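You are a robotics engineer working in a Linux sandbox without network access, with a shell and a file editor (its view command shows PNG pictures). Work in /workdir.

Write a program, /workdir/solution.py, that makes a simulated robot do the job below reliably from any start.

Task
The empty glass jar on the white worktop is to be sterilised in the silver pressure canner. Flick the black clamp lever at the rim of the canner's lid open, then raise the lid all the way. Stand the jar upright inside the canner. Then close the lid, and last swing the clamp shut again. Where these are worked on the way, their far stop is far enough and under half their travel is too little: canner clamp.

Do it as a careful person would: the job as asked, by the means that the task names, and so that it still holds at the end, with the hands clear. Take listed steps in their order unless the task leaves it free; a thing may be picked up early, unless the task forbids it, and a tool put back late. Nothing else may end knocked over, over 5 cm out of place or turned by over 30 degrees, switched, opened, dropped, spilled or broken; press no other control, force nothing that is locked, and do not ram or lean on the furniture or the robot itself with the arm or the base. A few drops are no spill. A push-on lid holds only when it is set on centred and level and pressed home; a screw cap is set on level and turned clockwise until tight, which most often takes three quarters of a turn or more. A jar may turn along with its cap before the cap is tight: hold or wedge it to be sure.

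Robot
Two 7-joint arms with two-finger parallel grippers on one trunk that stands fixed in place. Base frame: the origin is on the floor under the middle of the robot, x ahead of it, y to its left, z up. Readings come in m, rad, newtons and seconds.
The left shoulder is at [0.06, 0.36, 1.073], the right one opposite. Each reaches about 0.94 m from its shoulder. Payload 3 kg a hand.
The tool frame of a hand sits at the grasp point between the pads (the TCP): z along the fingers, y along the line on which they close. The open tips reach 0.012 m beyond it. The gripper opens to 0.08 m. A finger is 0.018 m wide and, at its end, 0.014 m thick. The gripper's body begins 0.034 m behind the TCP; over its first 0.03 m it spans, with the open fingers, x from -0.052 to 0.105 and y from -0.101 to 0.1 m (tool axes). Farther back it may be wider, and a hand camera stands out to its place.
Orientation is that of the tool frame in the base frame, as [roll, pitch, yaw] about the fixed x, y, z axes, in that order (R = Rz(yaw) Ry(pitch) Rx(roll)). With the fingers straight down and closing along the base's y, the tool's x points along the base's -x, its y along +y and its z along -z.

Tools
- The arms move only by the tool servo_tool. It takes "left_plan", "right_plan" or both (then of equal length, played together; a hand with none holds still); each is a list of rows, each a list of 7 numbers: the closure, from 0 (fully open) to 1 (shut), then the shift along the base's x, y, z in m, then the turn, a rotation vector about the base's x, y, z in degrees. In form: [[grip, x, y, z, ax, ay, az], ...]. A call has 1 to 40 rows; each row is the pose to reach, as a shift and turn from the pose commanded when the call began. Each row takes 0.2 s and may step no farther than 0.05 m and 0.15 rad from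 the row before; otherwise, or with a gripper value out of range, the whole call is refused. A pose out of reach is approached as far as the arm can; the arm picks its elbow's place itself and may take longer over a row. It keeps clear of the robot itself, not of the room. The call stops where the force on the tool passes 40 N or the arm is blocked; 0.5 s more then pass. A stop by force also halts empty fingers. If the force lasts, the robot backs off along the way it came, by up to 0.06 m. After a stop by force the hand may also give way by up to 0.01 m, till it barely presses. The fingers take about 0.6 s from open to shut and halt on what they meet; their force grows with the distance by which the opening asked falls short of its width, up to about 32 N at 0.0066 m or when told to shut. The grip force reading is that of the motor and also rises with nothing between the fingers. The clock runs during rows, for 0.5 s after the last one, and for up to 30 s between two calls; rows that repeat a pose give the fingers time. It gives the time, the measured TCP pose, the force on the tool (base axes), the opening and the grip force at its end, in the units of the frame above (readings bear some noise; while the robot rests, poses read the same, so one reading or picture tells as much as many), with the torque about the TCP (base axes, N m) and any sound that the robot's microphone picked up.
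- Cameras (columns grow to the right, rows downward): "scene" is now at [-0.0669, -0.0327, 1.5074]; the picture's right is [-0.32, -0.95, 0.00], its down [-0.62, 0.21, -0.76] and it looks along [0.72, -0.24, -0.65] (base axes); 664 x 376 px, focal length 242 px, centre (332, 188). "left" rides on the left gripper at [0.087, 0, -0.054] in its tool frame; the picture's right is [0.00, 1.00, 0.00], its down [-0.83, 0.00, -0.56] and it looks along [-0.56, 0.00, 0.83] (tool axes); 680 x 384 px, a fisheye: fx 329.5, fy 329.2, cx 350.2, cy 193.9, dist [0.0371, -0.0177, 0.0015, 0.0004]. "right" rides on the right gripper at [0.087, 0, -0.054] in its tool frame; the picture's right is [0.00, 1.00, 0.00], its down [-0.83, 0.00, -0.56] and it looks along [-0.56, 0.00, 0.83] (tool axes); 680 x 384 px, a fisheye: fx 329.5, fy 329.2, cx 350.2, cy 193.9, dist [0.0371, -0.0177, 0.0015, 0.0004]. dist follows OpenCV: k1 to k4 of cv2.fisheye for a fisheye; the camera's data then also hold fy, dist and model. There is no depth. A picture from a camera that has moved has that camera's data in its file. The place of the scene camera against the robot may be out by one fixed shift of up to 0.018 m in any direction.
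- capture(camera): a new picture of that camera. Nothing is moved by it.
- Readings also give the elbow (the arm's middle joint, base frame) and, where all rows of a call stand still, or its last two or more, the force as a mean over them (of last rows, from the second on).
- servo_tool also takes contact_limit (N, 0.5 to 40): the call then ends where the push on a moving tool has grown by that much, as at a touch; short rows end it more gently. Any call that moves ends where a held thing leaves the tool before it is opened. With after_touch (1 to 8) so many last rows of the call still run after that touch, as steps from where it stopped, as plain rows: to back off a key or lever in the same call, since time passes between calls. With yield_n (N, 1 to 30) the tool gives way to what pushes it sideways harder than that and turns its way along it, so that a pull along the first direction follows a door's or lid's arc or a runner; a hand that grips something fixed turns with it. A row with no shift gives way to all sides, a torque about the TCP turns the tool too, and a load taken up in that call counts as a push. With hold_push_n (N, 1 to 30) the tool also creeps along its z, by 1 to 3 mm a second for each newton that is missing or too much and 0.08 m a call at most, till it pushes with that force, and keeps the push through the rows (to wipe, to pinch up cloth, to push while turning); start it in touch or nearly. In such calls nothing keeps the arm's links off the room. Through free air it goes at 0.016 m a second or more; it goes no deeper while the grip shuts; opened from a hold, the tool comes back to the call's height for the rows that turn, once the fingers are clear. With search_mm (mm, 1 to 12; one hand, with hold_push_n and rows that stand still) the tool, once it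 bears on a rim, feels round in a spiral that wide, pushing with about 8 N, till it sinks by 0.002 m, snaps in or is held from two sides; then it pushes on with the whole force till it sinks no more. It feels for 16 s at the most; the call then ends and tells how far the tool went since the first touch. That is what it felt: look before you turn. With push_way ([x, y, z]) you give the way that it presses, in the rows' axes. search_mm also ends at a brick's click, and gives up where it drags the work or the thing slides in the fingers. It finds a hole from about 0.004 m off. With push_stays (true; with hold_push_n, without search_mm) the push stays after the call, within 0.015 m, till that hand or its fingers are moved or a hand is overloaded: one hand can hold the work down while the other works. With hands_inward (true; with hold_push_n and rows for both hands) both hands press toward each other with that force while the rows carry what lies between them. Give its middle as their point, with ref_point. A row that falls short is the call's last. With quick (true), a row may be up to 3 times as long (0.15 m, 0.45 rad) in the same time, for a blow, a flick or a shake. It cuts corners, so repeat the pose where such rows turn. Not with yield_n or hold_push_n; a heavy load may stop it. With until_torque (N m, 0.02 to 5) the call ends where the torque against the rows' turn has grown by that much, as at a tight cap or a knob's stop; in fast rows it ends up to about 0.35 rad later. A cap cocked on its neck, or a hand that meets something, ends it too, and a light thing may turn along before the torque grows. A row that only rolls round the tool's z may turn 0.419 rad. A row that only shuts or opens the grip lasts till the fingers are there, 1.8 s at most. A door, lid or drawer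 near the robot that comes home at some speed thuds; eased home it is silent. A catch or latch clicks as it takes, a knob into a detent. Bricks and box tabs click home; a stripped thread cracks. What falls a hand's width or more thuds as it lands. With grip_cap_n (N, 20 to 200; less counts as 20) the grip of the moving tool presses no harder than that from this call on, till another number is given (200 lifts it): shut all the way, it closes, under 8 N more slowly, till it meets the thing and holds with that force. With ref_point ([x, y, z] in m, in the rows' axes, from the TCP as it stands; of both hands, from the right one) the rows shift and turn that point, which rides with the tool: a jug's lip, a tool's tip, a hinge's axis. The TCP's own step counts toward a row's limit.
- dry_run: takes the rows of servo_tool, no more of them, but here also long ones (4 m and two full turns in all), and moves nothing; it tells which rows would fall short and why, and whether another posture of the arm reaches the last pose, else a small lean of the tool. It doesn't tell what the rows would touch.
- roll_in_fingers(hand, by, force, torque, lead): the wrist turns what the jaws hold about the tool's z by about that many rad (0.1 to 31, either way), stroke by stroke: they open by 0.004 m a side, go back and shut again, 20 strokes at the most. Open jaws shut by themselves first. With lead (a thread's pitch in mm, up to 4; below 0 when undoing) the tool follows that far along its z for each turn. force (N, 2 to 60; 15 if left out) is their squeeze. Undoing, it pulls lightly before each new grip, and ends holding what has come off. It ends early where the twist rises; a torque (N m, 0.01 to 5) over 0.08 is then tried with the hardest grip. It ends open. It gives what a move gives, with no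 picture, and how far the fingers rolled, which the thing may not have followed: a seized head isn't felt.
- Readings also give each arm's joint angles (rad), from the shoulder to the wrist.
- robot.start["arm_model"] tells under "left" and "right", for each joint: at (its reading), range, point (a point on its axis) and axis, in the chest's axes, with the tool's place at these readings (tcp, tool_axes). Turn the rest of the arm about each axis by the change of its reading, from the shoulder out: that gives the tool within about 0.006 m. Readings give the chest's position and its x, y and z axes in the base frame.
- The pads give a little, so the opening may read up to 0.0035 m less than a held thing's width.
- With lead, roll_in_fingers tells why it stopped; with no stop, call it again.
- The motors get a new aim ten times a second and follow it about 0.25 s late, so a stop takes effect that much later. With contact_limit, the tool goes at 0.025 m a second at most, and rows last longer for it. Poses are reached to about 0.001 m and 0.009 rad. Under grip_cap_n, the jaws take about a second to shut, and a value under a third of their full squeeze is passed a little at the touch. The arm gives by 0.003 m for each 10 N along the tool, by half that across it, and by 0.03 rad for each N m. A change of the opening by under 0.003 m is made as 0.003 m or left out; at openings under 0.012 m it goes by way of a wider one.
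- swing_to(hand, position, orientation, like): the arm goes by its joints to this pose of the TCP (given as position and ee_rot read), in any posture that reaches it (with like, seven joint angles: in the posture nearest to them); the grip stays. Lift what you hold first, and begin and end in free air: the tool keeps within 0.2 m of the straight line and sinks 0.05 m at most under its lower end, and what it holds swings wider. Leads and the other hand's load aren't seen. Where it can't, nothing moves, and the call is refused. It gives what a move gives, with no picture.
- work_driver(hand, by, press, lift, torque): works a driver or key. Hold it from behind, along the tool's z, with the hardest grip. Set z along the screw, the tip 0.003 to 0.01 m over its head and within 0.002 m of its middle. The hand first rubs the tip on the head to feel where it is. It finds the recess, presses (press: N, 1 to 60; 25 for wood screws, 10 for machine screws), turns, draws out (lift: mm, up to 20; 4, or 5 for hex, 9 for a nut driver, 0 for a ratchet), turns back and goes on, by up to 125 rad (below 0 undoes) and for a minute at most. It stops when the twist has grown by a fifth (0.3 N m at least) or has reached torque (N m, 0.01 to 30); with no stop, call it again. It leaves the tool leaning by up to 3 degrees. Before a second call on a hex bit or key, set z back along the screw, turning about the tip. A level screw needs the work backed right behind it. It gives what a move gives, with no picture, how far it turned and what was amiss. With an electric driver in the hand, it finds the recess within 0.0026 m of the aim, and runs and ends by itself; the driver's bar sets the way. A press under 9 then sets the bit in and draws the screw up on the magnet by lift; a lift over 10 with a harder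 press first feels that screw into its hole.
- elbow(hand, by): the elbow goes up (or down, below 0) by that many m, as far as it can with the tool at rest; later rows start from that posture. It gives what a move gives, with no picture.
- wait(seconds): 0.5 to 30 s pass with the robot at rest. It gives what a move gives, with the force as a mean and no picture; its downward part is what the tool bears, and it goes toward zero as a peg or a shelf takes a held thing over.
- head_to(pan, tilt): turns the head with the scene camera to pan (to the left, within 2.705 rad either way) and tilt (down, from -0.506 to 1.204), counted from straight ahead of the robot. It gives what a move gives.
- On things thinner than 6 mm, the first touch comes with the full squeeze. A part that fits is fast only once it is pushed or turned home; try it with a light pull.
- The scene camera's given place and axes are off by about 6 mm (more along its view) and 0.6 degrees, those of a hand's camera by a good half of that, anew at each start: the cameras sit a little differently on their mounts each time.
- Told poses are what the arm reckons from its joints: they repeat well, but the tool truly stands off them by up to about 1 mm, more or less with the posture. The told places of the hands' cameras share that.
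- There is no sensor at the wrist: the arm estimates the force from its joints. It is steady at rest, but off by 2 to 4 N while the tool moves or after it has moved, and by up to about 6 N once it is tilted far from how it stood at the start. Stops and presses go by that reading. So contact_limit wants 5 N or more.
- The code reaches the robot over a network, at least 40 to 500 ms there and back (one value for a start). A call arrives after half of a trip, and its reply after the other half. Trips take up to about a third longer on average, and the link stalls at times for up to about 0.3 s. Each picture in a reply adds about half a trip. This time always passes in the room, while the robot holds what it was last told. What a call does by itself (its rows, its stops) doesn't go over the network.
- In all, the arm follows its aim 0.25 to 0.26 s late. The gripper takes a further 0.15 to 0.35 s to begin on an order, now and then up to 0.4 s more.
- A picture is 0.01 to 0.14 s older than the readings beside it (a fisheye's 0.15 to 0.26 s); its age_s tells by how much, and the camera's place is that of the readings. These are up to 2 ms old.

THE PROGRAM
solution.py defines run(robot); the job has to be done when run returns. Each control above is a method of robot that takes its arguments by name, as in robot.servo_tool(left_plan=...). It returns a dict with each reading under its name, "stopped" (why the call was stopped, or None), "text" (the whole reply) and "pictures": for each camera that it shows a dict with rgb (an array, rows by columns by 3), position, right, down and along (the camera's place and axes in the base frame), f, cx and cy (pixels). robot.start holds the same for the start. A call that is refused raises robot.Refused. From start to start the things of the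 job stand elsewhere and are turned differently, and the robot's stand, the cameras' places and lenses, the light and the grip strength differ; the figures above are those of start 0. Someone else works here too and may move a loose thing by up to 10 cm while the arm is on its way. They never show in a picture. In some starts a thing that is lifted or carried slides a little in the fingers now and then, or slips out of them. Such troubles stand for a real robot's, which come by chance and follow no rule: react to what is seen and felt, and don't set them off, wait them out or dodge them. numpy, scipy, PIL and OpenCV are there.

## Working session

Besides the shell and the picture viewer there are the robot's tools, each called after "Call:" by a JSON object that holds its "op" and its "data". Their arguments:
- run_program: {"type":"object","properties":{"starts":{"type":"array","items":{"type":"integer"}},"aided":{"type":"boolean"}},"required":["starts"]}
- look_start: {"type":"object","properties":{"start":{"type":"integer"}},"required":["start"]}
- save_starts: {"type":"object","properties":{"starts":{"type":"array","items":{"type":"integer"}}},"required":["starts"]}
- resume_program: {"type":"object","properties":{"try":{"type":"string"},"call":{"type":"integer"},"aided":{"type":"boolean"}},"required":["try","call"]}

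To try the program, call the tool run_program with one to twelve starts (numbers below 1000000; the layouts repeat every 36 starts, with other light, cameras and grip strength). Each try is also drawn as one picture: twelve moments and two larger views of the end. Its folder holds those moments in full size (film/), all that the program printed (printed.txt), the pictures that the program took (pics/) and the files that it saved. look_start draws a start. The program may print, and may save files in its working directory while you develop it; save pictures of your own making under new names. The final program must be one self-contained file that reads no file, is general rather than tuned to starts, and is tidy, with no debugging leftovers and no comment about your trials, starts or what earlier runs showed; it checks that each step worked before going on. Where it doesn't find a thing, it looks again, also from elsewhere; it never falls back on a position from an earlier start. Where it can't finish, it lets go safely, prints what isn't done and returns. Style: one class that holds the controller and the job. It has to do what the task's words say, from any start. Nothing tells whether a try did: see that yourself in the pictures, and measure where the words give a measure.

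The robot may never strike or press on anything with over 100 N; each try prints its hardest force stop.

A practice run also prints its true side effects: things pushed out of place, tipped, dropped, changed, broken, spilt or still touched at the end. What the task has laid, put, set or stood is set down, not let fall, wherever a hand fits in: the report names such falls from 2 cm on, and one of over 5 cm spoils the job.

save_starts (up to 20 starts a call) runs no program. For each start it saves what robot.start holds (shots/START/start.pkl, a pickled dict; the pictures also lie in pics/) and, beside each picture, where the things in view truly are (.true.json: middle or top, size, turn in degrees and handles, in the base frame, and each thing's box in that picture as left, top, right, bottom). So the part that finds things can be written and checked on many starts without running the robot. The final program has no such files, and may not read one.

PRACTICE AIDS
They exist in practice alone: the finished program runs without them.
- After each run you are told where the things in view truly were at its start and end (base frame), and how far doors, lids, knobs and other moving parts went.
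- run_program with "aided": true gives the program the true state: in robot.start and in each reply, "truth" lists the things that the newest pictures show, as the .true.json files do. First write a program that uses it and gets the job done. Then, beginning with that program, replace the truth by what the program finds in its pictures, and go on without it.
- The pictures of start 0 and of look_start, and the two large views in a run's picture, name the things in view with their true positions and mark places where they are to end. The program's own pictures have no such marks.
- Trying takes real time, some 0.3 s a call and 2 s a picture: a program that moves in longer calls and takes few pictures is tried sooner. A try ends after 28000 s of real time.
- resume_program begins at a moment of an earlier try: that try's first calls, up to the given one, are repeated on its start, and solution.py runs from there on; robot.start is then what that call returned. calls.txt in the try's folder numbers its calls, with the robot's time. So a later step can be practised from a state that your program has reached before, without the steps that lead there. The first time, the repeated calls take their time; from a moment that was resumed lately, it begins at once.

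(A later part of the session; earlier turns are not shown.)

View /workdir/pics/scene_m0.png

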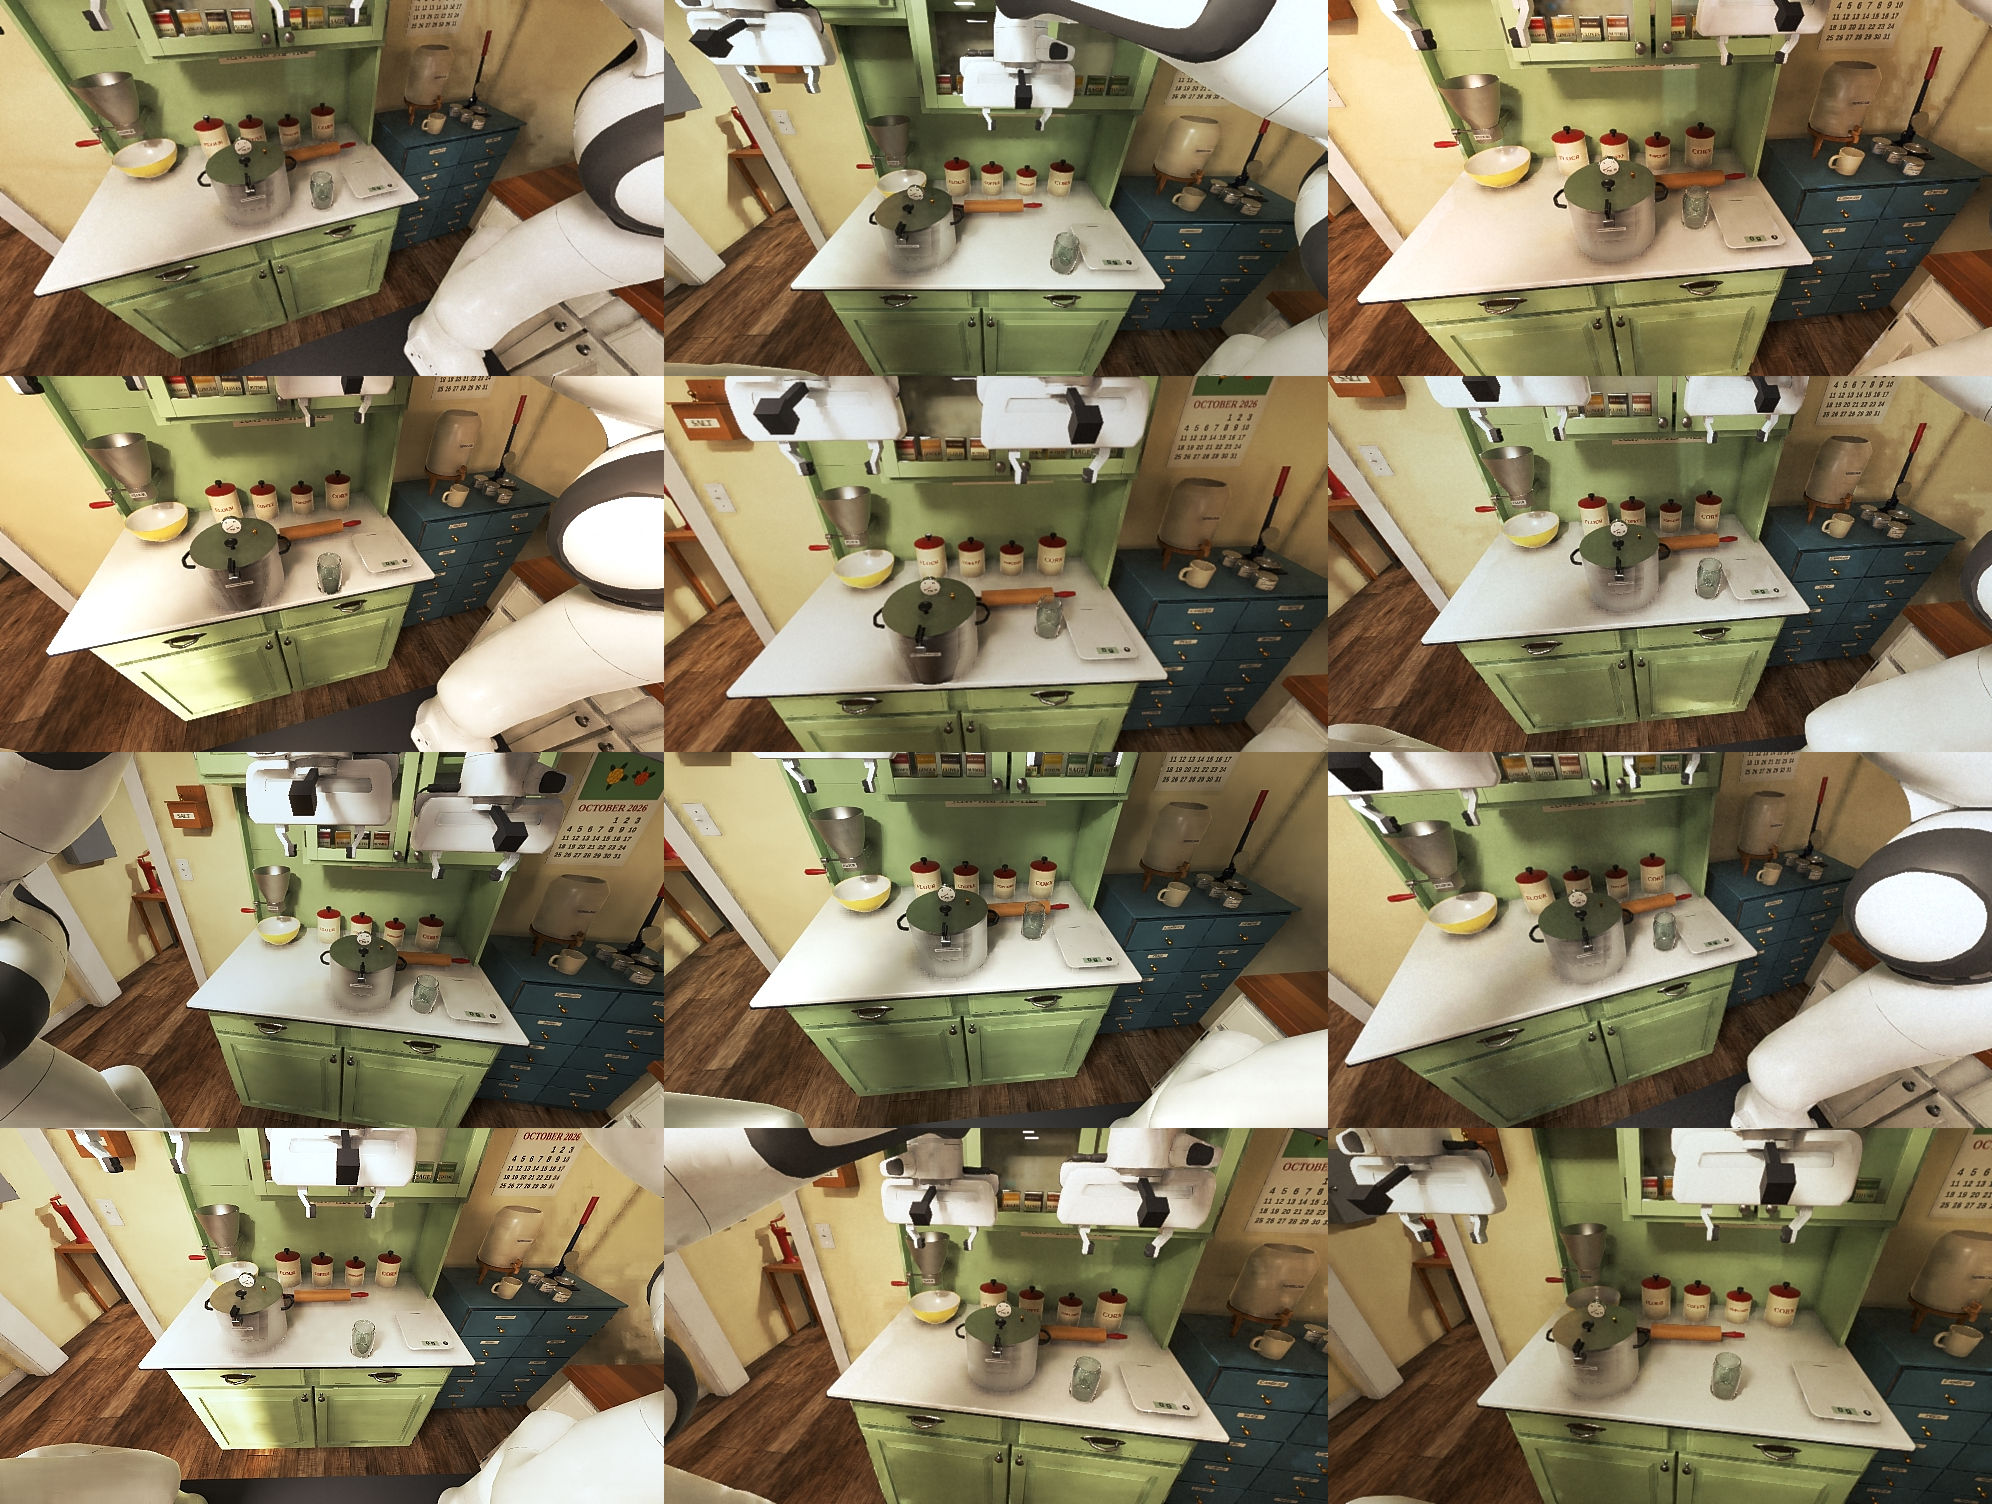

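```bash
cd /workdir; python3 - <<'E'
import json,pickle,numpy as np
for s in range(36):
    d=pickle.load(open(f'shots/{s}/start.pkl','rb'))
    p=d['pictures']
    print(s,d['left_position'],d['right_position'],d['head pan, tilt'],p['scene']['position'],p['scene']['f'],p['left']['f'],p['right']['f'],p['left']['cx'],p['left']['cy'], d['right_ee_rot'],d['chest position'][2])
for s in [21,33,1]:
  th={}
  for c in ['scene','left','right']:
    for t in json.load(open(f'shots/{s}/pics/000_{c}.true.json'))['things']: th[t['name']]=t
  for k,t in th.items(): print(s,t)
E
```

```text
0 [0.2938, 0.1628, 1.4728] [0.3109, -0.1269, 1.4654] [-0.326, 0.714] [-0.0669 -0.0327  1.5074] 242.3 329.5 329.5 350.2 193.9 [-3.142, 0.0, -3.141] 1.0729
1 [0.4172, 0.3914, 1.45] [0.4091, -0.0374, 1.385] [-0.007, 0.543] [-5.3600e-02 -8.0000e-04  1.5255e+00] 231.1 329.5 329.5 350.2 193.9 [-3.142, 0.0, 3.142] 1.0729
2 [0.3028, 0.1454, 1.4657] [0.4701, -0.2204, 1.4034] [-0.093, 0.62] [-0.0572 -0.0099  1.5172] 293.9 329.5 329.5 350.2 193.9 [3.142, 0.0, -3.142] 1.0731
3 [0.3071, 0.1376, 1.4713] [0.4569, -0.1628, 1.389] [-0.244, 0.75] [-0.0667 -0.0242  1.5036] 246.9 329.5 329.5 350.2 193.9 [-3.141, 0.0, -3.141] 1.073
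4 [0.3539, 0.2089, 1.4458] [0.3212, -0.0958, 1.4383] [-0.042, 0.541] [-0.0536 -0.0047  1.5258] 274.4 329.5 329.5 350.2 193.9 [-3.141, 0.002, -3.141] 1.0728
5 [0.3798, 0.1554, 1.4263] [0.4442, -0.1947, 1.401] [-0.094, 0.661] [-0.0592 -0.01    1.5128] 264.5 329.5 329.5 350.2 193.9 [3.142, 0.0, -3.14] 1.0731
6 [0.3256, 0.0819, 1.464] [0.3781, -0.1599, 1.4244] [0.138, 0.525] [-0.054   0.0152  1.5275] 239.0 329.5 329.5 350.2 193.9 [3.141, 0.0, 3.14] 1.0731
7 [0.4442, 0.1959, 1.4215] [0.3062, -0.1369, 1.4735] [-0.087, 0.702] [-0.0612 -0.009   1.5086] 263.3 329.5 329.5 350.2 193.9 [3.141, 0.0, -3.14] 1.0731
8 [0.3896, 0.13, 1.4028] [0.4357, -0.2132, 1.4266] [-0.326, 0.702] [-0.0664 -0.0331  1.5085] 256.5 329.5 329.5 350.2 193.9 [3.141, 0.0, 3.141] 1.0729
9 [0.3284, 0.2462, 1.4696] [0.3349, -0.0276, 1.4101] [-0.021, 0.674] [-0.0594 -0.0021  1.5116] 227.9 329.5 329.5 350.2 193.9 [3.142, 0.0, 3.142] 1.0731
10 [0.4468, 0.1891, 1.3854] [0.3948, -0.1113, 1.4041] [0.133, 0.525] [-0.0539  0.0147  1.5275] 277.4 329.5 329.5 350.2 193.9 [3.141, 0.0, -3.141] 1.073
11 [0.3556, 0.4128, 1.3964] [0.3334, -0.0399, 1.4193] [0.133, 0.538] [-0.0544  0.0147  1.5262] 284.5 329.5 329.5 350.2 193.9 [-3.142, 0.0, -3.14] 1.0732
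12 [0.4419, 0.1998, 1.4105] [0.3863, -0.1399, 1.4188] [0.286, 0.625] [-0.0614  0.0302  1.5167] 242.5 329.5 329.5 350.2 193.9 [3.14, 0.002, -3.142] 1.073
13 [0.4386, 0.2077, 1.4193] [0.3921, -0.1227, 1.4069] [0.08, 0.602] [-0.0564  0.0085  1.519 ] 274.8 329.5 329.5 350.2 193.9 [-3.14, 0.0, 3.142] 1.073
14 [0.3512, 0.335, 1.4535] [0.3353, -0.0029, 1.4277] [0.288, 0.649] [-0.0625  0.03    1.514 ] 238.7 329.5 329.5 350.2 193.9 [-3.14, 0.0, -3.14] 1.073
15 [0.3802, 0.1547, 1.4345] [0.4523, -0.1746, 1.3945] [-0.251, 0.737] [-0.066  -0.0252  1.5051] 304.2 329.5 329.5 350.2 193.9 [3.14, 0.0, 3.14] 1.0731
16 [0.3659, 0.1858, 1.4338] [0.3132, -0.1223, 1.4697] [0.147, 0.56] [-0.0555  0.016   1.5236] 256.5 329.5 329.5 350.2 193.9 [3.141, 0.005, 3.14] 1.0731
17 [0.381, 0.2996, 1.4339] [0.4071, -0.0441, 1.3613] [0.15, 0.541] [-0.0548  0.0166  1.5257] 289.2 329.5 329.5 350.2 193.9 [3.141, 0.0, -3.14] 1.073
18 [0.4545, 0.1696, 1.4071] [0.3071, -0.1355, 1.4815] [0.077, 0.59] [-0.0559  0.0083  1.5204] 284.6 329.5 329.5 350.2 193.9 [3.141, 0.0, -3.141] 1.0732
19 [0.437, 0.4369, 1.3956] [0.3358, 0.0107, 1.3615] [0.272, 0.707] [-0.0649  0.0277  1.5081] 276.7 329.5 329.5 350.2 193.9 [3.141, 0.0, -3.141] 1.073
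20 [0.3842, 0.5129, 1.4275] [0.41, -0.0038, 1.3618] [0.309, 0.618] [-0.0618  0.0325  1.5174] 297.6 329.5 329.5 350.2 193.9 [3.14, 0.0, -3.14] 1.073
21 [0.4499, 0.1805, 1.3621] [0.4473, -0.1883, 1.3946] [-0.295, 0.548] [-0.0585 -0.032   1.525 ] 307.6 329.5 329.5 350.2 193.9 [3.141, -0.002, 3.141] 1.073
22 [0.3941, 0.1124, 1.4239] [0.3946, -0.2826, 1.4522] [0.187, 0.757] [-0.0658  0.0185  1.5029] 225.2 329.5 329.5 350.2 193.9 [3.141, 0.0, -3.142] 1.0729
23 [0.3087, 0.1341, 1.4538] [0.3211, -0.0984, 1.4596] [-0.157, 0.689] [-0.0615 -0.0162  1.5099] 251.5 329.5 329.5 350.2 193.9 [-3.141, 0.0, 3.142] 1.0731
24 [0.42, 0.243, 1.3819] [0.458, -0.1619, 1.3948] [-0.161, 0.712] [-0.0628 -0.0164  1.5074] 279.5 329.5 329.5 350.2 193.9 [3.142, 0.0, 3.142] 1.073
25 [0.3166, 0.2612, 1.4871] [0.3252, -0.0847, 1.4589] [0.185, 0.618] [-0.0585  0.0198  1.5175] 311.5 329.5 329.5 350.2 193.9 [-3.141, 0.0, 3.141] 1.073
26 [0.4896, 0.413, 1.3896] [0.4102, -0.0035, 1.3617] [0.26, 0.482] [-0.0552  0.0289  1.5325] 303.0 329.5 329.5 350.2 193.9 [-3.142, 0.0, 3.141] 1.0731
27 [0.3738, 0.1679, 1.4282] [0.323, -0.0924, 1.44] [0.086, 0.527] [-0.0534  0.0094  1.5274] 246.9 329.5 329.5 350.2 193.9 [3.14, 0.0, 3.14] 1.0729
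28 [0.3877, 0.2916, 1.4561] [0.4107, -0.0066, 1.3613] [0.405, 0.559] [-0.0631  0.0431  1.5239] 275.1 329.5 329.5 350.2 193.9 [-3.142, 0.0, 3.141] 1.0731
29 [0.3874, 0.2925, 1.4382] [0.333, -0.0435, 1.3987] [0.26, 0.744] [-0.0666  0.0259  1.5043] 230.7 329.5 329.5 350.2 193.9 [-3.142, 0.0, -3.142] 1.0731
30 [0.3524, 0.2115, 1.4579] [0.3108, -0.1252, 1.4593] [0.051, 0.728] [-0.0625  0.0051  1.5059] 299.0 329.5 329.5 350.2 193.9 [-3.142, -0.002, -3.138] 1.073
31 [0.376, 0.1646, 1.4451] [0.397, -0.1042, 1.4155] [-0.138, 0.559] [-0.0552 -0.0151  1.5239] 295.4 329.5 329.5 350.2 193.9 [-3.141, 0.002, 3.141] 1.073
32 [0.4218, 0.4131, 1.388] [0.3342, -0.0296, 1.4322] [0.274, 0.52] [-0.057   0.0301  1.5282] 289.5 329.5 329.5 350.2 193.9 [3.142, 0.0, 3.141] 1.073
33 [0.4619, 0.148, 1.3618] [0.4486, -0.1854, 1.4105] [0.253, 0.735] [-0.0659  0.0252  1.5052] 275.7 329.5 329.5 350.2 193.9 [-3.141, 0.002, -3.142] 1.0731
34 [0.4149, 0.2525, 1.4373] [0.3096, -0.1307, 1.4585] [-0.178, 0.689] [-0.0619 -0.0185  1.5098] 290.1 329.5 329.5 350.2 193.9 [3.141, 0.0, -3.142] 1.0731
35 [0.4248, 0.2349, 1.425] [0.3134, -0.1201, 1.4471] [0.159, 0.574] [-0.0562  0.0172  1.5222] 261.0 329.5 329.5 350.2 193.9 [3.142, 0.0, 3.141] 1.073
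21 {'name': 'canner clamp', 'centre': [0.423, -0.013, 1.094], 'handles': [[0.419, -0.013, 1.103]], 'moves': 'turns', 'axis': [0.0, 0.0, 1.0], 'pivot': [0.419, -0.013, 1.079], 'now': 0.0, 'shut_open': [0.0, 90.0], 'box': [489, 40, 521, 86]}
21 {'name': 'canner lid', 'centre': [0.55, -0.013, 1.08], 'handles': [[0.5, -0.013, 1.11]], 'moves': 'turns', 'axis': [0.0, 1.0, 0.0], 'pivot': [0.675, -0.013, 1.075], 'now': -0.0, 'shut_open': [0.0, 100.0], 'box': [392, 58, 561, 226]}
21 {'name': 'cream jar', 'centre': [0.516, -0.237, 0.959], 'size': [0.078, 0.075, 0.118], 'yaw': -112.0, 'tilt': 0, 'foot_top_z': [0.9, 1.018], 'box': [288, 66, 343, 133]}
21 {'name': 'canner vent', 'centre': [0.545, -0.073, 1.1], 'handles': [[0.542, -0.073, 1.106]], 'moves': 'turns', 'axis': [0.0, 1.0, 0.0], 'pivot': [0.55, -0.073, 1.089], 'now': -0.0, 'shut_open': [0.0, 50.0], 'box': [438, 154, 449, 161]}
21 {'name': 'cinnamon tin', 'centre': [0.808, 0.13, 1.391], 'size': [0.056, 0.032, 0.082], 'yaw': -85.0, 'tilt': 0, 'foot_top_z': [1.35, 1.432]}
21 {'name': 'nutmeg tin', 'centre': [0.806, -0.087, 1.391], 'size': [0.056, 0.032, 0.082], 'yaw': -98.0, 'tilt': 0, 'foot_top_z': [1.35, 1.432]}
21 {'name': 'ginger tin', 'centre': [0.808, 0.056, 1.391], 'size': [0.056, 0.032, 0.082], 'yaw': -76.0, 'tilt': 0, 'foot_top_z': [1.35, 1.432]}
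21 {'name': 'cloves tin', 'centre': [0.806, -0.018, 1.391], 'size': [0.056, 0.032, 0.082], 'yaw': -102.0, 'tilt': 0, 'foot_top_z': [1.35, 1.432]}
21 {'name': 'baking dresser right door', 'centre': [0.739, -0.354, 1.631], 'handles': [[0.707, -0.209, 1.37]], 'moves': 'turns', 'axis': [0.0, 0.0, 1.0], 'pivot': [0.732, -0.528, 0.0], 'now': 0.0, 'shut_open': [0.0, 105.0], 'box': [87, 381, 355, 429]}
21 {'name': 'sage tin', 'centre': [0.807, -0.389, 1.391], 'size': [0.056, 0.032, 0.082], 'yaw': -97.0, 'tilt': 0, 'foot_top_z': [1.35, 1.432]}
21 {'name': 'baking dresser left door', 'centre': [0.739, 0.004, 1.631], 'handles': [[0.707, -0.141, 1.37]], 'moves': 'turns', 'axis': [0.0, 0.0, -1.0], 'pivot': [0.732, 0.178, 0.0], 'now': 0.0, 'shut_open': [0.0, 105.0], 'box': [366, 377, 625, 429]}
21 {'name': 'pressure canner', 'centre': [0.546, -0.013, 0.985], 'size': [0.314, 0.272, 0.17], 'yaw': -90.0, 'tilt': 0, 'foot_top_z': [0.9, 1.07], 'handles': [[0.55, -0.159, 1.04], [0.55, 0.133, 1.04]], 'box': [364, 37, 564, 228]}
33 {'name': 'canner clamp', 'centre': [0.423, 0.039, 1.094], 'handles': [[0.419, 0.039, 1.103]], 'moves': 'turns', 'axis': [0.0, 0.0, 1.0], 'pivot': [0.419, 0.039, 1.079], 'now': 0.0, 'shut_open': [0.0, 90.0], 'box': [522, 39, 556, 85]}
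33 {'name': 'canner lid', 'centre': [0.55, 0.039, 1.08], 'handles': [[0.5, 0.039, 1.11]], 'moves': 'turns', 'axis': [0.0, 1.0, 0.0], 'pivot': [0.675, 0.039, 1.075], 'now': -0.0, 'shut_open': [0.0, 100.0], 'box': [427, 53, 586, 217]}
33 {'name': 'cream jar', 'centre': [0.621, -0.191, 0.959], 'size': [0.078, 0.075, 0.118], 'yaw': 92.0, 'tilt': 0, 'foot_top_z': [0.9, 1.018], 'box': [324, 119, 372, 187]}
33 {'name': 'canner vent', 'centre': [0.545, -0.021, 1.1], 'handles': [[0.542, -0.021, 1.106]], 'moves': 'turns', 'axis': [0.0, 1.0, 0.0], 'pivot': [0.55, -0.021, 1.089], 'now': -0.0, 'shut_open': [0.0, 50.0], 'box': [474, 148, 486, 154]}
33 {'name': 'paprika tin', 'centre': [0.807, -0.188, 1.391], 'size': [0.056, 0.032, 0.082], 'yaw': -76.0, 'tilt': 0, 'foot_top_z': [1.35, 1.432]}
33 {'name': 'cloves tin', 'centre': [0.806, 0.032, 1.391], 'size': [0.056, 0.032, 0.082], 'yaw': -102.0, 'tilt': 0, 'foot_top_z': [1.35, 1.432]}
33 {'name': 'allspice tin', 'centre': [0.809, -0.113, 1.391], 'size': [0.056, 0.032, 0.082], 'yaw': -81.0, 'tilt': 0, 'foot_top_z': [1.35, 1.432]}
33 {'name': 'mustard tin', 'centre': [0.808, -0.262, 1.391], 'size': [0.056, 0.032, 0.082], 'yaw': -88.0, 'tilt': 0, 'foot_top_z': [1.35, 1.432]}
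33 {'name': 'baking dresser right door', 'centre': [0.739, -0.304, 1.631], 'handles': [[0.707, -0.159, 1.37]], 'moves': 'turns', 'axis': [0.0, 0.0, 1.0], 'pivot': [0.732, -0.478, 0.0], 'now': 0.0, 'shut_open': [0.0, 105.0], 'box': [169, 392, 405, 433]}
33 {'name': 'nutmeg tin', 'centre': [0.806, -0.038, 1.391], 'size': [0.056, 0.032, 0.082], 'yaw': -98.0, 'tilt': 0, 'foot_top_z': [1.35, 1.432]}
33 {'name': 'sage tin', 'centre': [0.807, -0.339, 1.391], 'size': [0.056, 0.032, 0.082], 'yaw': -97.0, 'tilt': 0, 'foot_top_z': [1.35, 1.432]}
33 {'name': 'baking dresser left door', 'centre': [0.739, 0.054, 1.631], 'handles': [[0.707, -0.091, 1.37]], 'moves': 'turns', 'axis': [0.0, 0.0, -1.0], 'pivot': [0.732, 0.228, 0.0], 'now': 0.0, 'shut_open': [0.0, 105.0], 'box': [408, 354, 656, 435]}
33 {'name': 'pressure canner', 'centre': [0.546, 0.039, 0.985], 'size': [0.314, 0.272, 0.17], 'yaw': -90.0, 'tilt': 0, 'foot_top_z': [0.9, 1.07], 'handles': [[0.55, -0.107, 1.04], [0.55, 0.185, 1.04]], 'box': [399, 32, 587, 220]}
33 {'name': 'thyme tin', 'centre': [0.806, -0.415, 1.391], 'size': [0.056, 0.032, 0.082], 'yaw': -90.0, 'tilt': 0, 'foot_top_z': [1.35, 1.432]}
1 {'name': 'canner clamp', 'centre': [0.423, 0.257, 1.094], 'handles': [[0.419, 0.257, 1.103]], 'moves': 'turns', 'axis': [0.0, 0.0, 1.0], 'pivot': [0.419, 0.257, 1.079], 'now': 0.0, 'shut_open': [0.0, 90.0], 'box': [571, 90, 604, 131]}
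1 {'name': 'canner lid', 'centre': [0.55, 0.257, 1.08], 'handles': [[0.5, 0.257, 1.11]], 'moves': 'turns', 'axis': [0.0, 1.0, 0.0], 'pivot': [0.675, 0.257, 1.075], 'now': -0.0, 'shut_open': [0.0, 100.0], 'box': [476, 99, 616, 250]}
1 {'name': 'cream jar', 'centre': [0.464, -0.218, 0.959], 'size': [0.078, 0.075, 0.118], 'yaw': 92.0, 'tilt': 0, 'foot_top_z': [0.9, 1.018], 'box': [199, 62, 269, 133]}
1 {'name': 'canner vent', 'centre': [0.545, 0.197, 1.1], 'handles': [[0.542, 0.197, 1.106]], 'moves': 'turns', 'axis': [0.0, 1.0, 0.0], 'pivot': [0.55, 0.197, 1.089], 'now': -0.0, 'shut_open': [0.0, 50.0], 'box': [521, 188, 534, 197]}
1 {'name': 'nutmeg tin', 'centre': [0.806, -0.038, 1.391], 'size': [0.056, 0.032, 0.082], 'yaw': -98.0, 'tilt': 0, 'foot_top_z': [1.35, 1.432]}
1 {'name': 'allspice tin', 'centre': [0.809, -0.113, 1.391], 'size': [0.056, 0.032, 0.082], 'yaw': -81.0, 'tilt': 0, 'foot_top_z': [1.35, 1.432]}
1 {'name': 'baking dresser left door', 'centre': [0.739, 0.054, 1.631], 'handles': [[0.707, -0.091, 1.37]], 'moves': 'turns', 'axis': [0.0, 0.0, -1.0], 'pivot': [0.732, 0.228, 0.0], 'now': 0.0, 'shut_open': [0.0, 105.0], 'box': [280, 423, 530, 447]}
1 {'name': 'ginger tin', 'centre': [0.808, 0.106, 1.391], 'size': [0.056, 0.032, 0.082], 'yaw': -76.0, 'tilt': 0, 'foot_top_z': [1.35, 1.432]}
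1 {'name': 'cinnamon tin', 'centre': [0.809, 0.18, 1.391], 'size': [0.056, 0.032, 0.082], 'yaw': -85.0, 'tilt': 0, 'foot_top_z': [1.35, 1.432]}
1 {'name': 'flour cupboard door', 'centre': [0.739, 0.425, 1.761], 'handles': [[0.707, 0.302, 1.63]], 'moves': 'turns', 'axis': [0.0, 0.0, -1.0], 'pivot': [0.732, 0.578, 0.0], 'now': 0.0, 'shut_open': [0.0, 88.0]}
```

```bash
cd /workdir; mkdir -p dev; cat > dev/base.py <<'E'
import numpy as np, cv2, pickle
from scipy.spatial.transform import Rotation as Rot
DOWN=np.diag([-1.,1,-1])
def R_of(yaw=0,pitch=0,roll=0):
    """pitch>0: fingers lean forward (+x); yaw about base z"""
    return Rot.from_euler('z',yaw,degrees=True).as_matrix()@Rot.from_euler('x',roll,degrees=True).as_matrix()@Rot.from_euler('y',-pitch,degrees=True).as_matrix()@DOWN
class B:
    def __init__(s,robot):
        s.r=robot; s.s=robot.start; s.g={'left':0.,'right':0.}; s.n=0; s.saved=[]
    def pose(s,h):
        return np.array(s.s[h+'_position']),Rot.from_euler('xyz',s.s[h+'_ee_rot']).as_matrix()
    def show(s,h,tag=''):
        d=s.s
        print(tag,'t',d['t'],h,d[h+'_position'],d[h+'_ee_rot'],'F',d[h+'_contact_force'],'T',d[h+'_wrist_torque'],'op',d[h+'_opening'],d[h+'_grip_force'],'q',d[h+'_joint angles'],'stop',d['stopped'],{k:v for k,v in d.items() if 'sound' in k})
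    def path(s,h,poses,g=None,step=0.04,astep=0.12,hold=0,**kw):
        if g is not None: s.g[h]=g
        p,R=s.pose(h); pts=[]
        for q,Q in poses:
            q=np.array(q,float); Q=R if Q is None else Q
            rv=Rot.from_matrix(Q@R.T).as_rotvec()
            n=max(1,int(np.ceil(max(np.linalg.norm(q-p)/step,np.linalg.norm(rv)/astep))))
            for i in range(1,n+1): pts.append((p+(q-p)*i/n,Rot.from_rotvec(rv*i/n).as_matrix()@R))
            p,R=q,Q
        pts+= [pts[-1]]*hold
        while pts:
            ch,pts=pts[:40],pts[40:]
            p0,R0=s.pose(h)
            rows=[[s.g[h],*(q-p0),*Rot.from_matrix(Q@R0.T).as_rotvec(degrees=True)] for q,Q in ch]
            rows=[[float(x) for x in r] for r in rows]
            s.s=s.r.servo_tool(**{h+'_plan':rows},**kw)
            if s.s['stopped']: break
        return s.s
    def go(s,h,p,R=None,**kw): return s.path(h,[(p,R)],**kw)
    def grip(s,h,g,n=4,**kw):
        s.g[h]=g
        s.s=s.r.servo_tool(**{h+'_plan':[[g,0,0,0,0,0,0]]*n},**kw); return s.s
    def cap(s,c,name=None):
        d=s.r.capture(camera=c); p=d['pictures'][c]
        s.saved.append((name,c,p,d.get('truth')))
        return p
    def dump(s,f='caps.pkl'):
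        pickle.dump(s.saved,open(f,'wb'))
    def truth(s):
        return {t['name']:t for t in s.r.start['truth']} if isinstance(s.r.start['truth'],list) else s.r.start['truth']
E
cat > dev/e1.py <<'E'
def run(robot):
    b=B(robot)
    print(type(robot.start['truth']), str(robot.start['truth'])[:1500])
    C=np.array([0.6,0.04,1.08]); J=np.array([0.519,-0.175,0.959])
    b.go('left',[0.33,0.36,1.42],DOWN); b.show('left'); print(b.s['text']); print(b.s.keys(), b.s['pictures'].keys())
    h='right'
    for p,R in [([0.52,0.04,1.25],R_of(0,0)),([0.47,0.04,1.17],R_of(0,0)),([0.42,0.04,1.12],R_of(0,35)),([0.47,-0.03,1.16],R_of(60,20)),([0.58,-0.08,1.2],R_of(80,25)),([0.519,-0.175,1.2],R_of(0,0)),([0.50,-0.175,1.07],R_of(0,0)),([0.42,-0.175,1.03],R_of(0,40))]:
        b.go(h,p,R,hold=1); b.show(h)
        b.cap(h)
    b.cap('scene')
    b.dump()
E
cat dev/base.py dev/e1.py > solution.py
```

```text
(no output)
```

Call:
{"op": "run_program", "data": {"starts": [0], "aided": true}}

```text
start 0: the program ran to its end; ended at 20 s after 18 calls; force stops 0; side effects: none; picture: runs/004_start0/film.png
truly, at the start (base frame, m): canner clamp middle [0.473, 0.04, 1.094], turned to 0.0 degrees (shut 0.0, open 90.0); canner lid middle [0.6, 0.04, 1.08], turned to -0.0 degrees (shut 0.0, open 100.0); cream jar middle [0.519, -0.175, 0.959], turned -78.0 degrees
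truly, at the end (base frame, m): canner clamp middle [0.473, 0.04, 1.094], turned to 0.0 degrees (shut 0.0, open 90.0); canner lid middle [0.6, 0.04, 1.08], turned to -0.0 degrees (shut 0.0, open 100.0); cream jar middle [0.519, -0.175, 0.959], turned -78.0 degrees; pressure canner middle [0.596, 0.04, 0.985], turned -90.0 degrees; kitchen scale middle [0.6, -0.38, 0.909], turned -90.0 degrees; kitchen scale tare button middle [0.514, -0.435, 0.919], slid to -0.0 (shut 0.0, open 0.002); baking right drawer middle [0.648, -0.229, 0.772], slid to 0.0 (shut 0.0, open 0.345); rolling pin middle [0.81, -0.21, 0.928], turned 92.0 degrees
truly, parts that move: canner clamp turns from 0 (shut) to 90 (open) degrees: 0 at the start, 0 to 0 on the way, 0 at the end; canner lid turns from 0 (shut) to 100 (open) degrees: -0 at the start, -0 to -0 on the way, -0 at the end; canner vent turns from 0 (shut) to 50 (open) degrees: -0 at the start, -0 to -0 on the way, -0 at the end; kitchen scale tare button slides from 0 (shut) to 2 (open) mm: -0 at the start, -0 to -0 on the way, -0 at the end; baking right drawer slides from 0 (shut) to 345 (open) mm: 0 at the start, 0 to 0 on the way, 0 at the end
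9, 2.073, 0.243]
left_elbow: [-0.0468, 0.4399, 1.371]
right_position: [0.3108, -0.1271, 1.4654]
right_ee_rot: [-3.142, 0.0, -3.141]
right_contact_force: [0.1, 1.2, -2.1]
right_wrist_torque: [-0.07, 0.03, 0.0]
right_opening: 0.0801
right_grip_force: 0.1
right_joint angles: [0.522, -0.344, 0.143, 1.349, 0.056, 2.133, 0.686]
right_elbow: [0.0282, -0.3649, 1.398]
left joints allow a turn about the tool's z of: [5.76, -4.189]
chest position: [-0.0001, -0.0001, 1.0729]
chest axes: [[1.0, 0.0, 0.0], [0.0, 1.0, 0.0002], [0.0, -0.0002, 1.0]]
head pan, tilt: [-0.326, 0.714]
dict_keys(['stopped', 'text', 't', 'left_position', 'left_ee_rot', 'left_contact_force', 'left_wrist_torque', 'left_opening', 'left_grip_force', 'left_joint angles', 'left_elbow', 'right_position', 'right_ee_rot', 'right_contact_force', 'right_wrist_torque', 'right_opening', 'right_grip_force', 'right_joint angles', 'right_elbow', "left joints allow a turn about the tool's z of", 'chest position', 'chest axes', 'head pan, tilt', 'truth', 'pictures']) dict_keys([])
 t 4.5 right [0.5196, 0.04, 1.2494] [-3.142, 0.0, -3.14] F [1.7, -1.1, -0.5] T [0.18, 0.1, 0.01] op 0.0801 0.1 q [0.532, 0.187, 0.213, 1.374, -0.04, 1.585, 0.738] stop None {}
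 t 6.0 right [0.4704, 0.0401, 1.171] [-3.142, 0.0, -3.14] F [1.1, -0.3, -2.7] T [0.09, 0.08, -0.06] op 0.0801 0.0 q [0.543, 0.033, 0.234, 1.773, -0.009, 1.337, 0.777] stop None {}
 t 8.1 right [0.4201, 0.0399, 1.1194] [3.142, 0.611, -3.14] F [0.3, 1.5, -0.5] T [0.03, -0.15, -0.18] op 0.0801 0.0 q [0.534, -0.234, 0.386, 2.318, -0.595, 0.742, 1.309] stop None {}
 t 10.7 right [0.4697, -0.0301, 1.16] [3.14, 0.353, -2.098] F [0.9, -0.9, -1.8] T [0.22, 0.31, 0.09] op 0.0801 0.1 q [0.843, -0.29, -0.183, 2.253, 0.106, 0.85, -0.442] stop None {}
 t 12.4 right [0.5802, -0.0795, 1.1998] [-3.138, 0.43, -1.743] F [-1.3, -1.1, 0.1] T [0.12, 0.16, 0.18] op 0.0801 0.0 q [0.826, -0.066, -0.412, 1.897, 0.37, 1.086, -1.124] stop None {}
 t 15.9 right [0.5187, -0.1754, 1.1996] [3.138, 0.002, 3.136] F [1.6, 0.4, -0.3] T [0.07, 0.08, -0.13] op 0.0801 0.0 q [0.71, -0.227, -0.293, 1.979, -0.065, 1.377, 0.442] stop None {}
 t 17.6 right [0.5001, -0.1747, 1.0705] [3.14, -0.002, -3.136] F [0.4, -1.8, -0.3] T [0.21, -0.11, 0.12] op 0.0801 0.1 q [0.688, -0.215, -0.278, 2.302, -0.065, 1.045, 0.445] stop None {}
 t 19.7 right [0.4199, -0.1755, 1.0296] [-3.138, 0.703, 3.14] F [0.1, -0.3, 0.1] T [0.06, -0.14, -0.15] op 0.0801 0.0 q [0.255, -0.578, 0.187, 2.92, -0.913, 0.237, 1.286] stop None {}
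```

```bash
cd /workdir; ls runs/004_start0 runs/004_start0/pics; head -c 2500 runs/004_start0/printed.txt; cat runs/004_start0/calls.txt | cut -c1-200
cat > dev/mont.py <<'E'
import sys,glob
from PIL import Image
def mont(files,out,cols=2,scale=1.0):
    ims=[Image.open(f).convert('RGB') for f in files]
    w=int(max(i.width for i in ims)*scale);h=int(max(i.height for i in ims)*scale)
    W=Image.new('RGB',(w*cols,h*((len(ims)+cols-1)//cols)))
    for k,i in enumerate(ims): W.paste(i.resize((int(i.width*scale),int(i.height*scale)),Image.LANCZOS),(w*(k%cols),h*(k//cols)))
    W.save(out)
if __name__=='__main__':
    mont(sys.argv[4:],sys.argv[1],int(sys.argv[2]),float(sys.argv[3]))
E
python3 dev/mont.py pics/m.png 2 1.4 $(ls runs/004_start0/pics/*right.png | tail -8)
```

```text
runs/004_start0:
calls.txt
caps.pkl
film
film.png
pics
printed.txt
solution.py

runs/004_start0/pics:
000_left.json
000_left.png
000_right.json
000_right.png
000_scene.json
000_scene.png
003_right.json
003_right.png
006_right.json
006_right.png
008_right.json
008_right.png
010_right.json
010_right.png
013_right.json
013_right.png
015_right.json
015_right.png
018_right.json
018_right.png
020_right.json
020_right.png
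021_scene.json
021_scene.png
<class 'list'> [{'name': 'canner clamp', 'centre': [0.473, 0.04, 1.094], 'handles': [[0.469, 0.04, 1.103]], 'moves': 'turns', 'axis': [0.0, 0.0, 1.0], 'pivot': [0.469, 0.04, 1.079], 'now': 0.0, 'shut_open': [0.0, 90.0]}, {'name': 'canner lid', 'centre': [0.6, 0.04, 1.08], 'handles': [[0.55, 0.04, 1.11]], 'moves': 'turns', 'axis': [0.0, 1.0, 0.0], 'pivot': [0.725, 0.04, 1.075], 'now': -0.0, 'shut_open': [0.0, 100.0]}, {'name': 'cream jar', 'centre': [0.519, -0.175, 0.959], 'size': [0.078, 0.075, 0.118], 'yaw': -78.0, 'tilt': 0, 'foot_top_z': [0.9, 1.018]}]
 t 1.8 left [0.33, 0.36, 1.4199] [-3.138, -0.002, 3.14] F [0.3, -0.9, -0.1] T [0.27, 0.09, 0.06] op 0.0801 0.1 q [0.503, -0.668, -0.23, 1.717, -0.159, 2.073, 0.243] stop None {}
t: 1.8
left_position: [0.33, 0.36, 1.4199]
left_ee_rot: [-3.138, -0.002, 3.14]
left_contact_force: [0.3, -0.9, -0.1]
left_wrist_torque: [0.27, 0.09, 0.06]
left_opening: 0.0801
left_grip_force: 0.1
left_joint angles: [0.503, -0.668, -0.23, 1.717, -0.159, 2.073, 0.243]
left_elbow: [-0.0468, 0.4399, 1.371]
right_position: [0.3108, -0.1271, 1.4654]
right_ee_rot: [-3.142, 0.0, -3.141]
right_contact_force: [0.1, 1.2, -2.1]
right_wrist_torque: [-0.07, 0.03, 0.0]
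right_opening: 0.0801
right_grip_force: 0.1
right_joint angles: [0.522, -0.344, 0.143, 1.349, 0.056, 2.133, 0.686]
right_elbow: [0.0282, -0.3649, 1.398]
left joints allow a turn about the tool's z of: [5.76, -4.189]
chest position: [-0.0001, -0.0001, 1.0729]
chest axes: [[1.0, 0.0, 0.0], [0.0, 1.0, 0.0002], [0.0, -0.0002, 1.0]]
head pan, tilt: [-0.326, 0.714]
dict_keys(['stopped', 'text', 't', 'left_position', 'left_ee_rot', 'left_contact_force', 'left_wrist_torque', 'left_opening', 'left_grip_force', 'left_joint angles', 'left_elbow', 'right_position', 'right_ee_rot', 'right_contact_force', 'right_wrist_torque', 'right_opening', 'right_grip_force', 'right_joint angles', 'right_elbow', "left joints allow a turn about the tool's z of", 'chest position', 'chest axes', 'head pan, tilt', 'truth', 'pictures']) dict_keys([])
 t 4.5 right [0.5196, 0.04, 1.2494] [-3.142, 0.0, -3.14] F [1.7, -1.1, -0.5] T [0.18, 0.1, 0.01] op 0.0801 0.1 q [0.532, 0.187, 0.213, 1.374, -0.04, 1.585, 0.738] stop None {}
 t 6.0 right [0.4704, 0.0401, 1.171] [-3.142, 0.0, -3.14] F [1.1, -0.3, -2.7] T [0.09, 0.08, -0.06] op 0.0801 0.0 q [0.543, 0.033, 0.234, 1.773, -0.009, 1.337, 0.777] stop None {}
 t 8.1 right [0.4201, 0.0399, 1.1194] [3.142, 0.611, -3.14] F [0.3, 1.5, -0.5] T [0.03, -0.15, -0.18] op 0.0801 01 1.8 s servo_tool
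2 4.5 s servo_tool
3 4.6 s capture
4 6.0 s servo_tool
5 6.0 s capture
6 8.1 s servo_tool
7 8.1 s capture
8 10.7 s servo_tool
9 10.8 s capture
10 12.4 s servo_tool
11 12.5 s capture
12 15.9 s servo_tool
13 16.0 s capture
14 17.6 s servo_tool
15 17.7 s capture
16 19.7 s servo_tool
17 19.7 s capture
18 19.9 s capture
```

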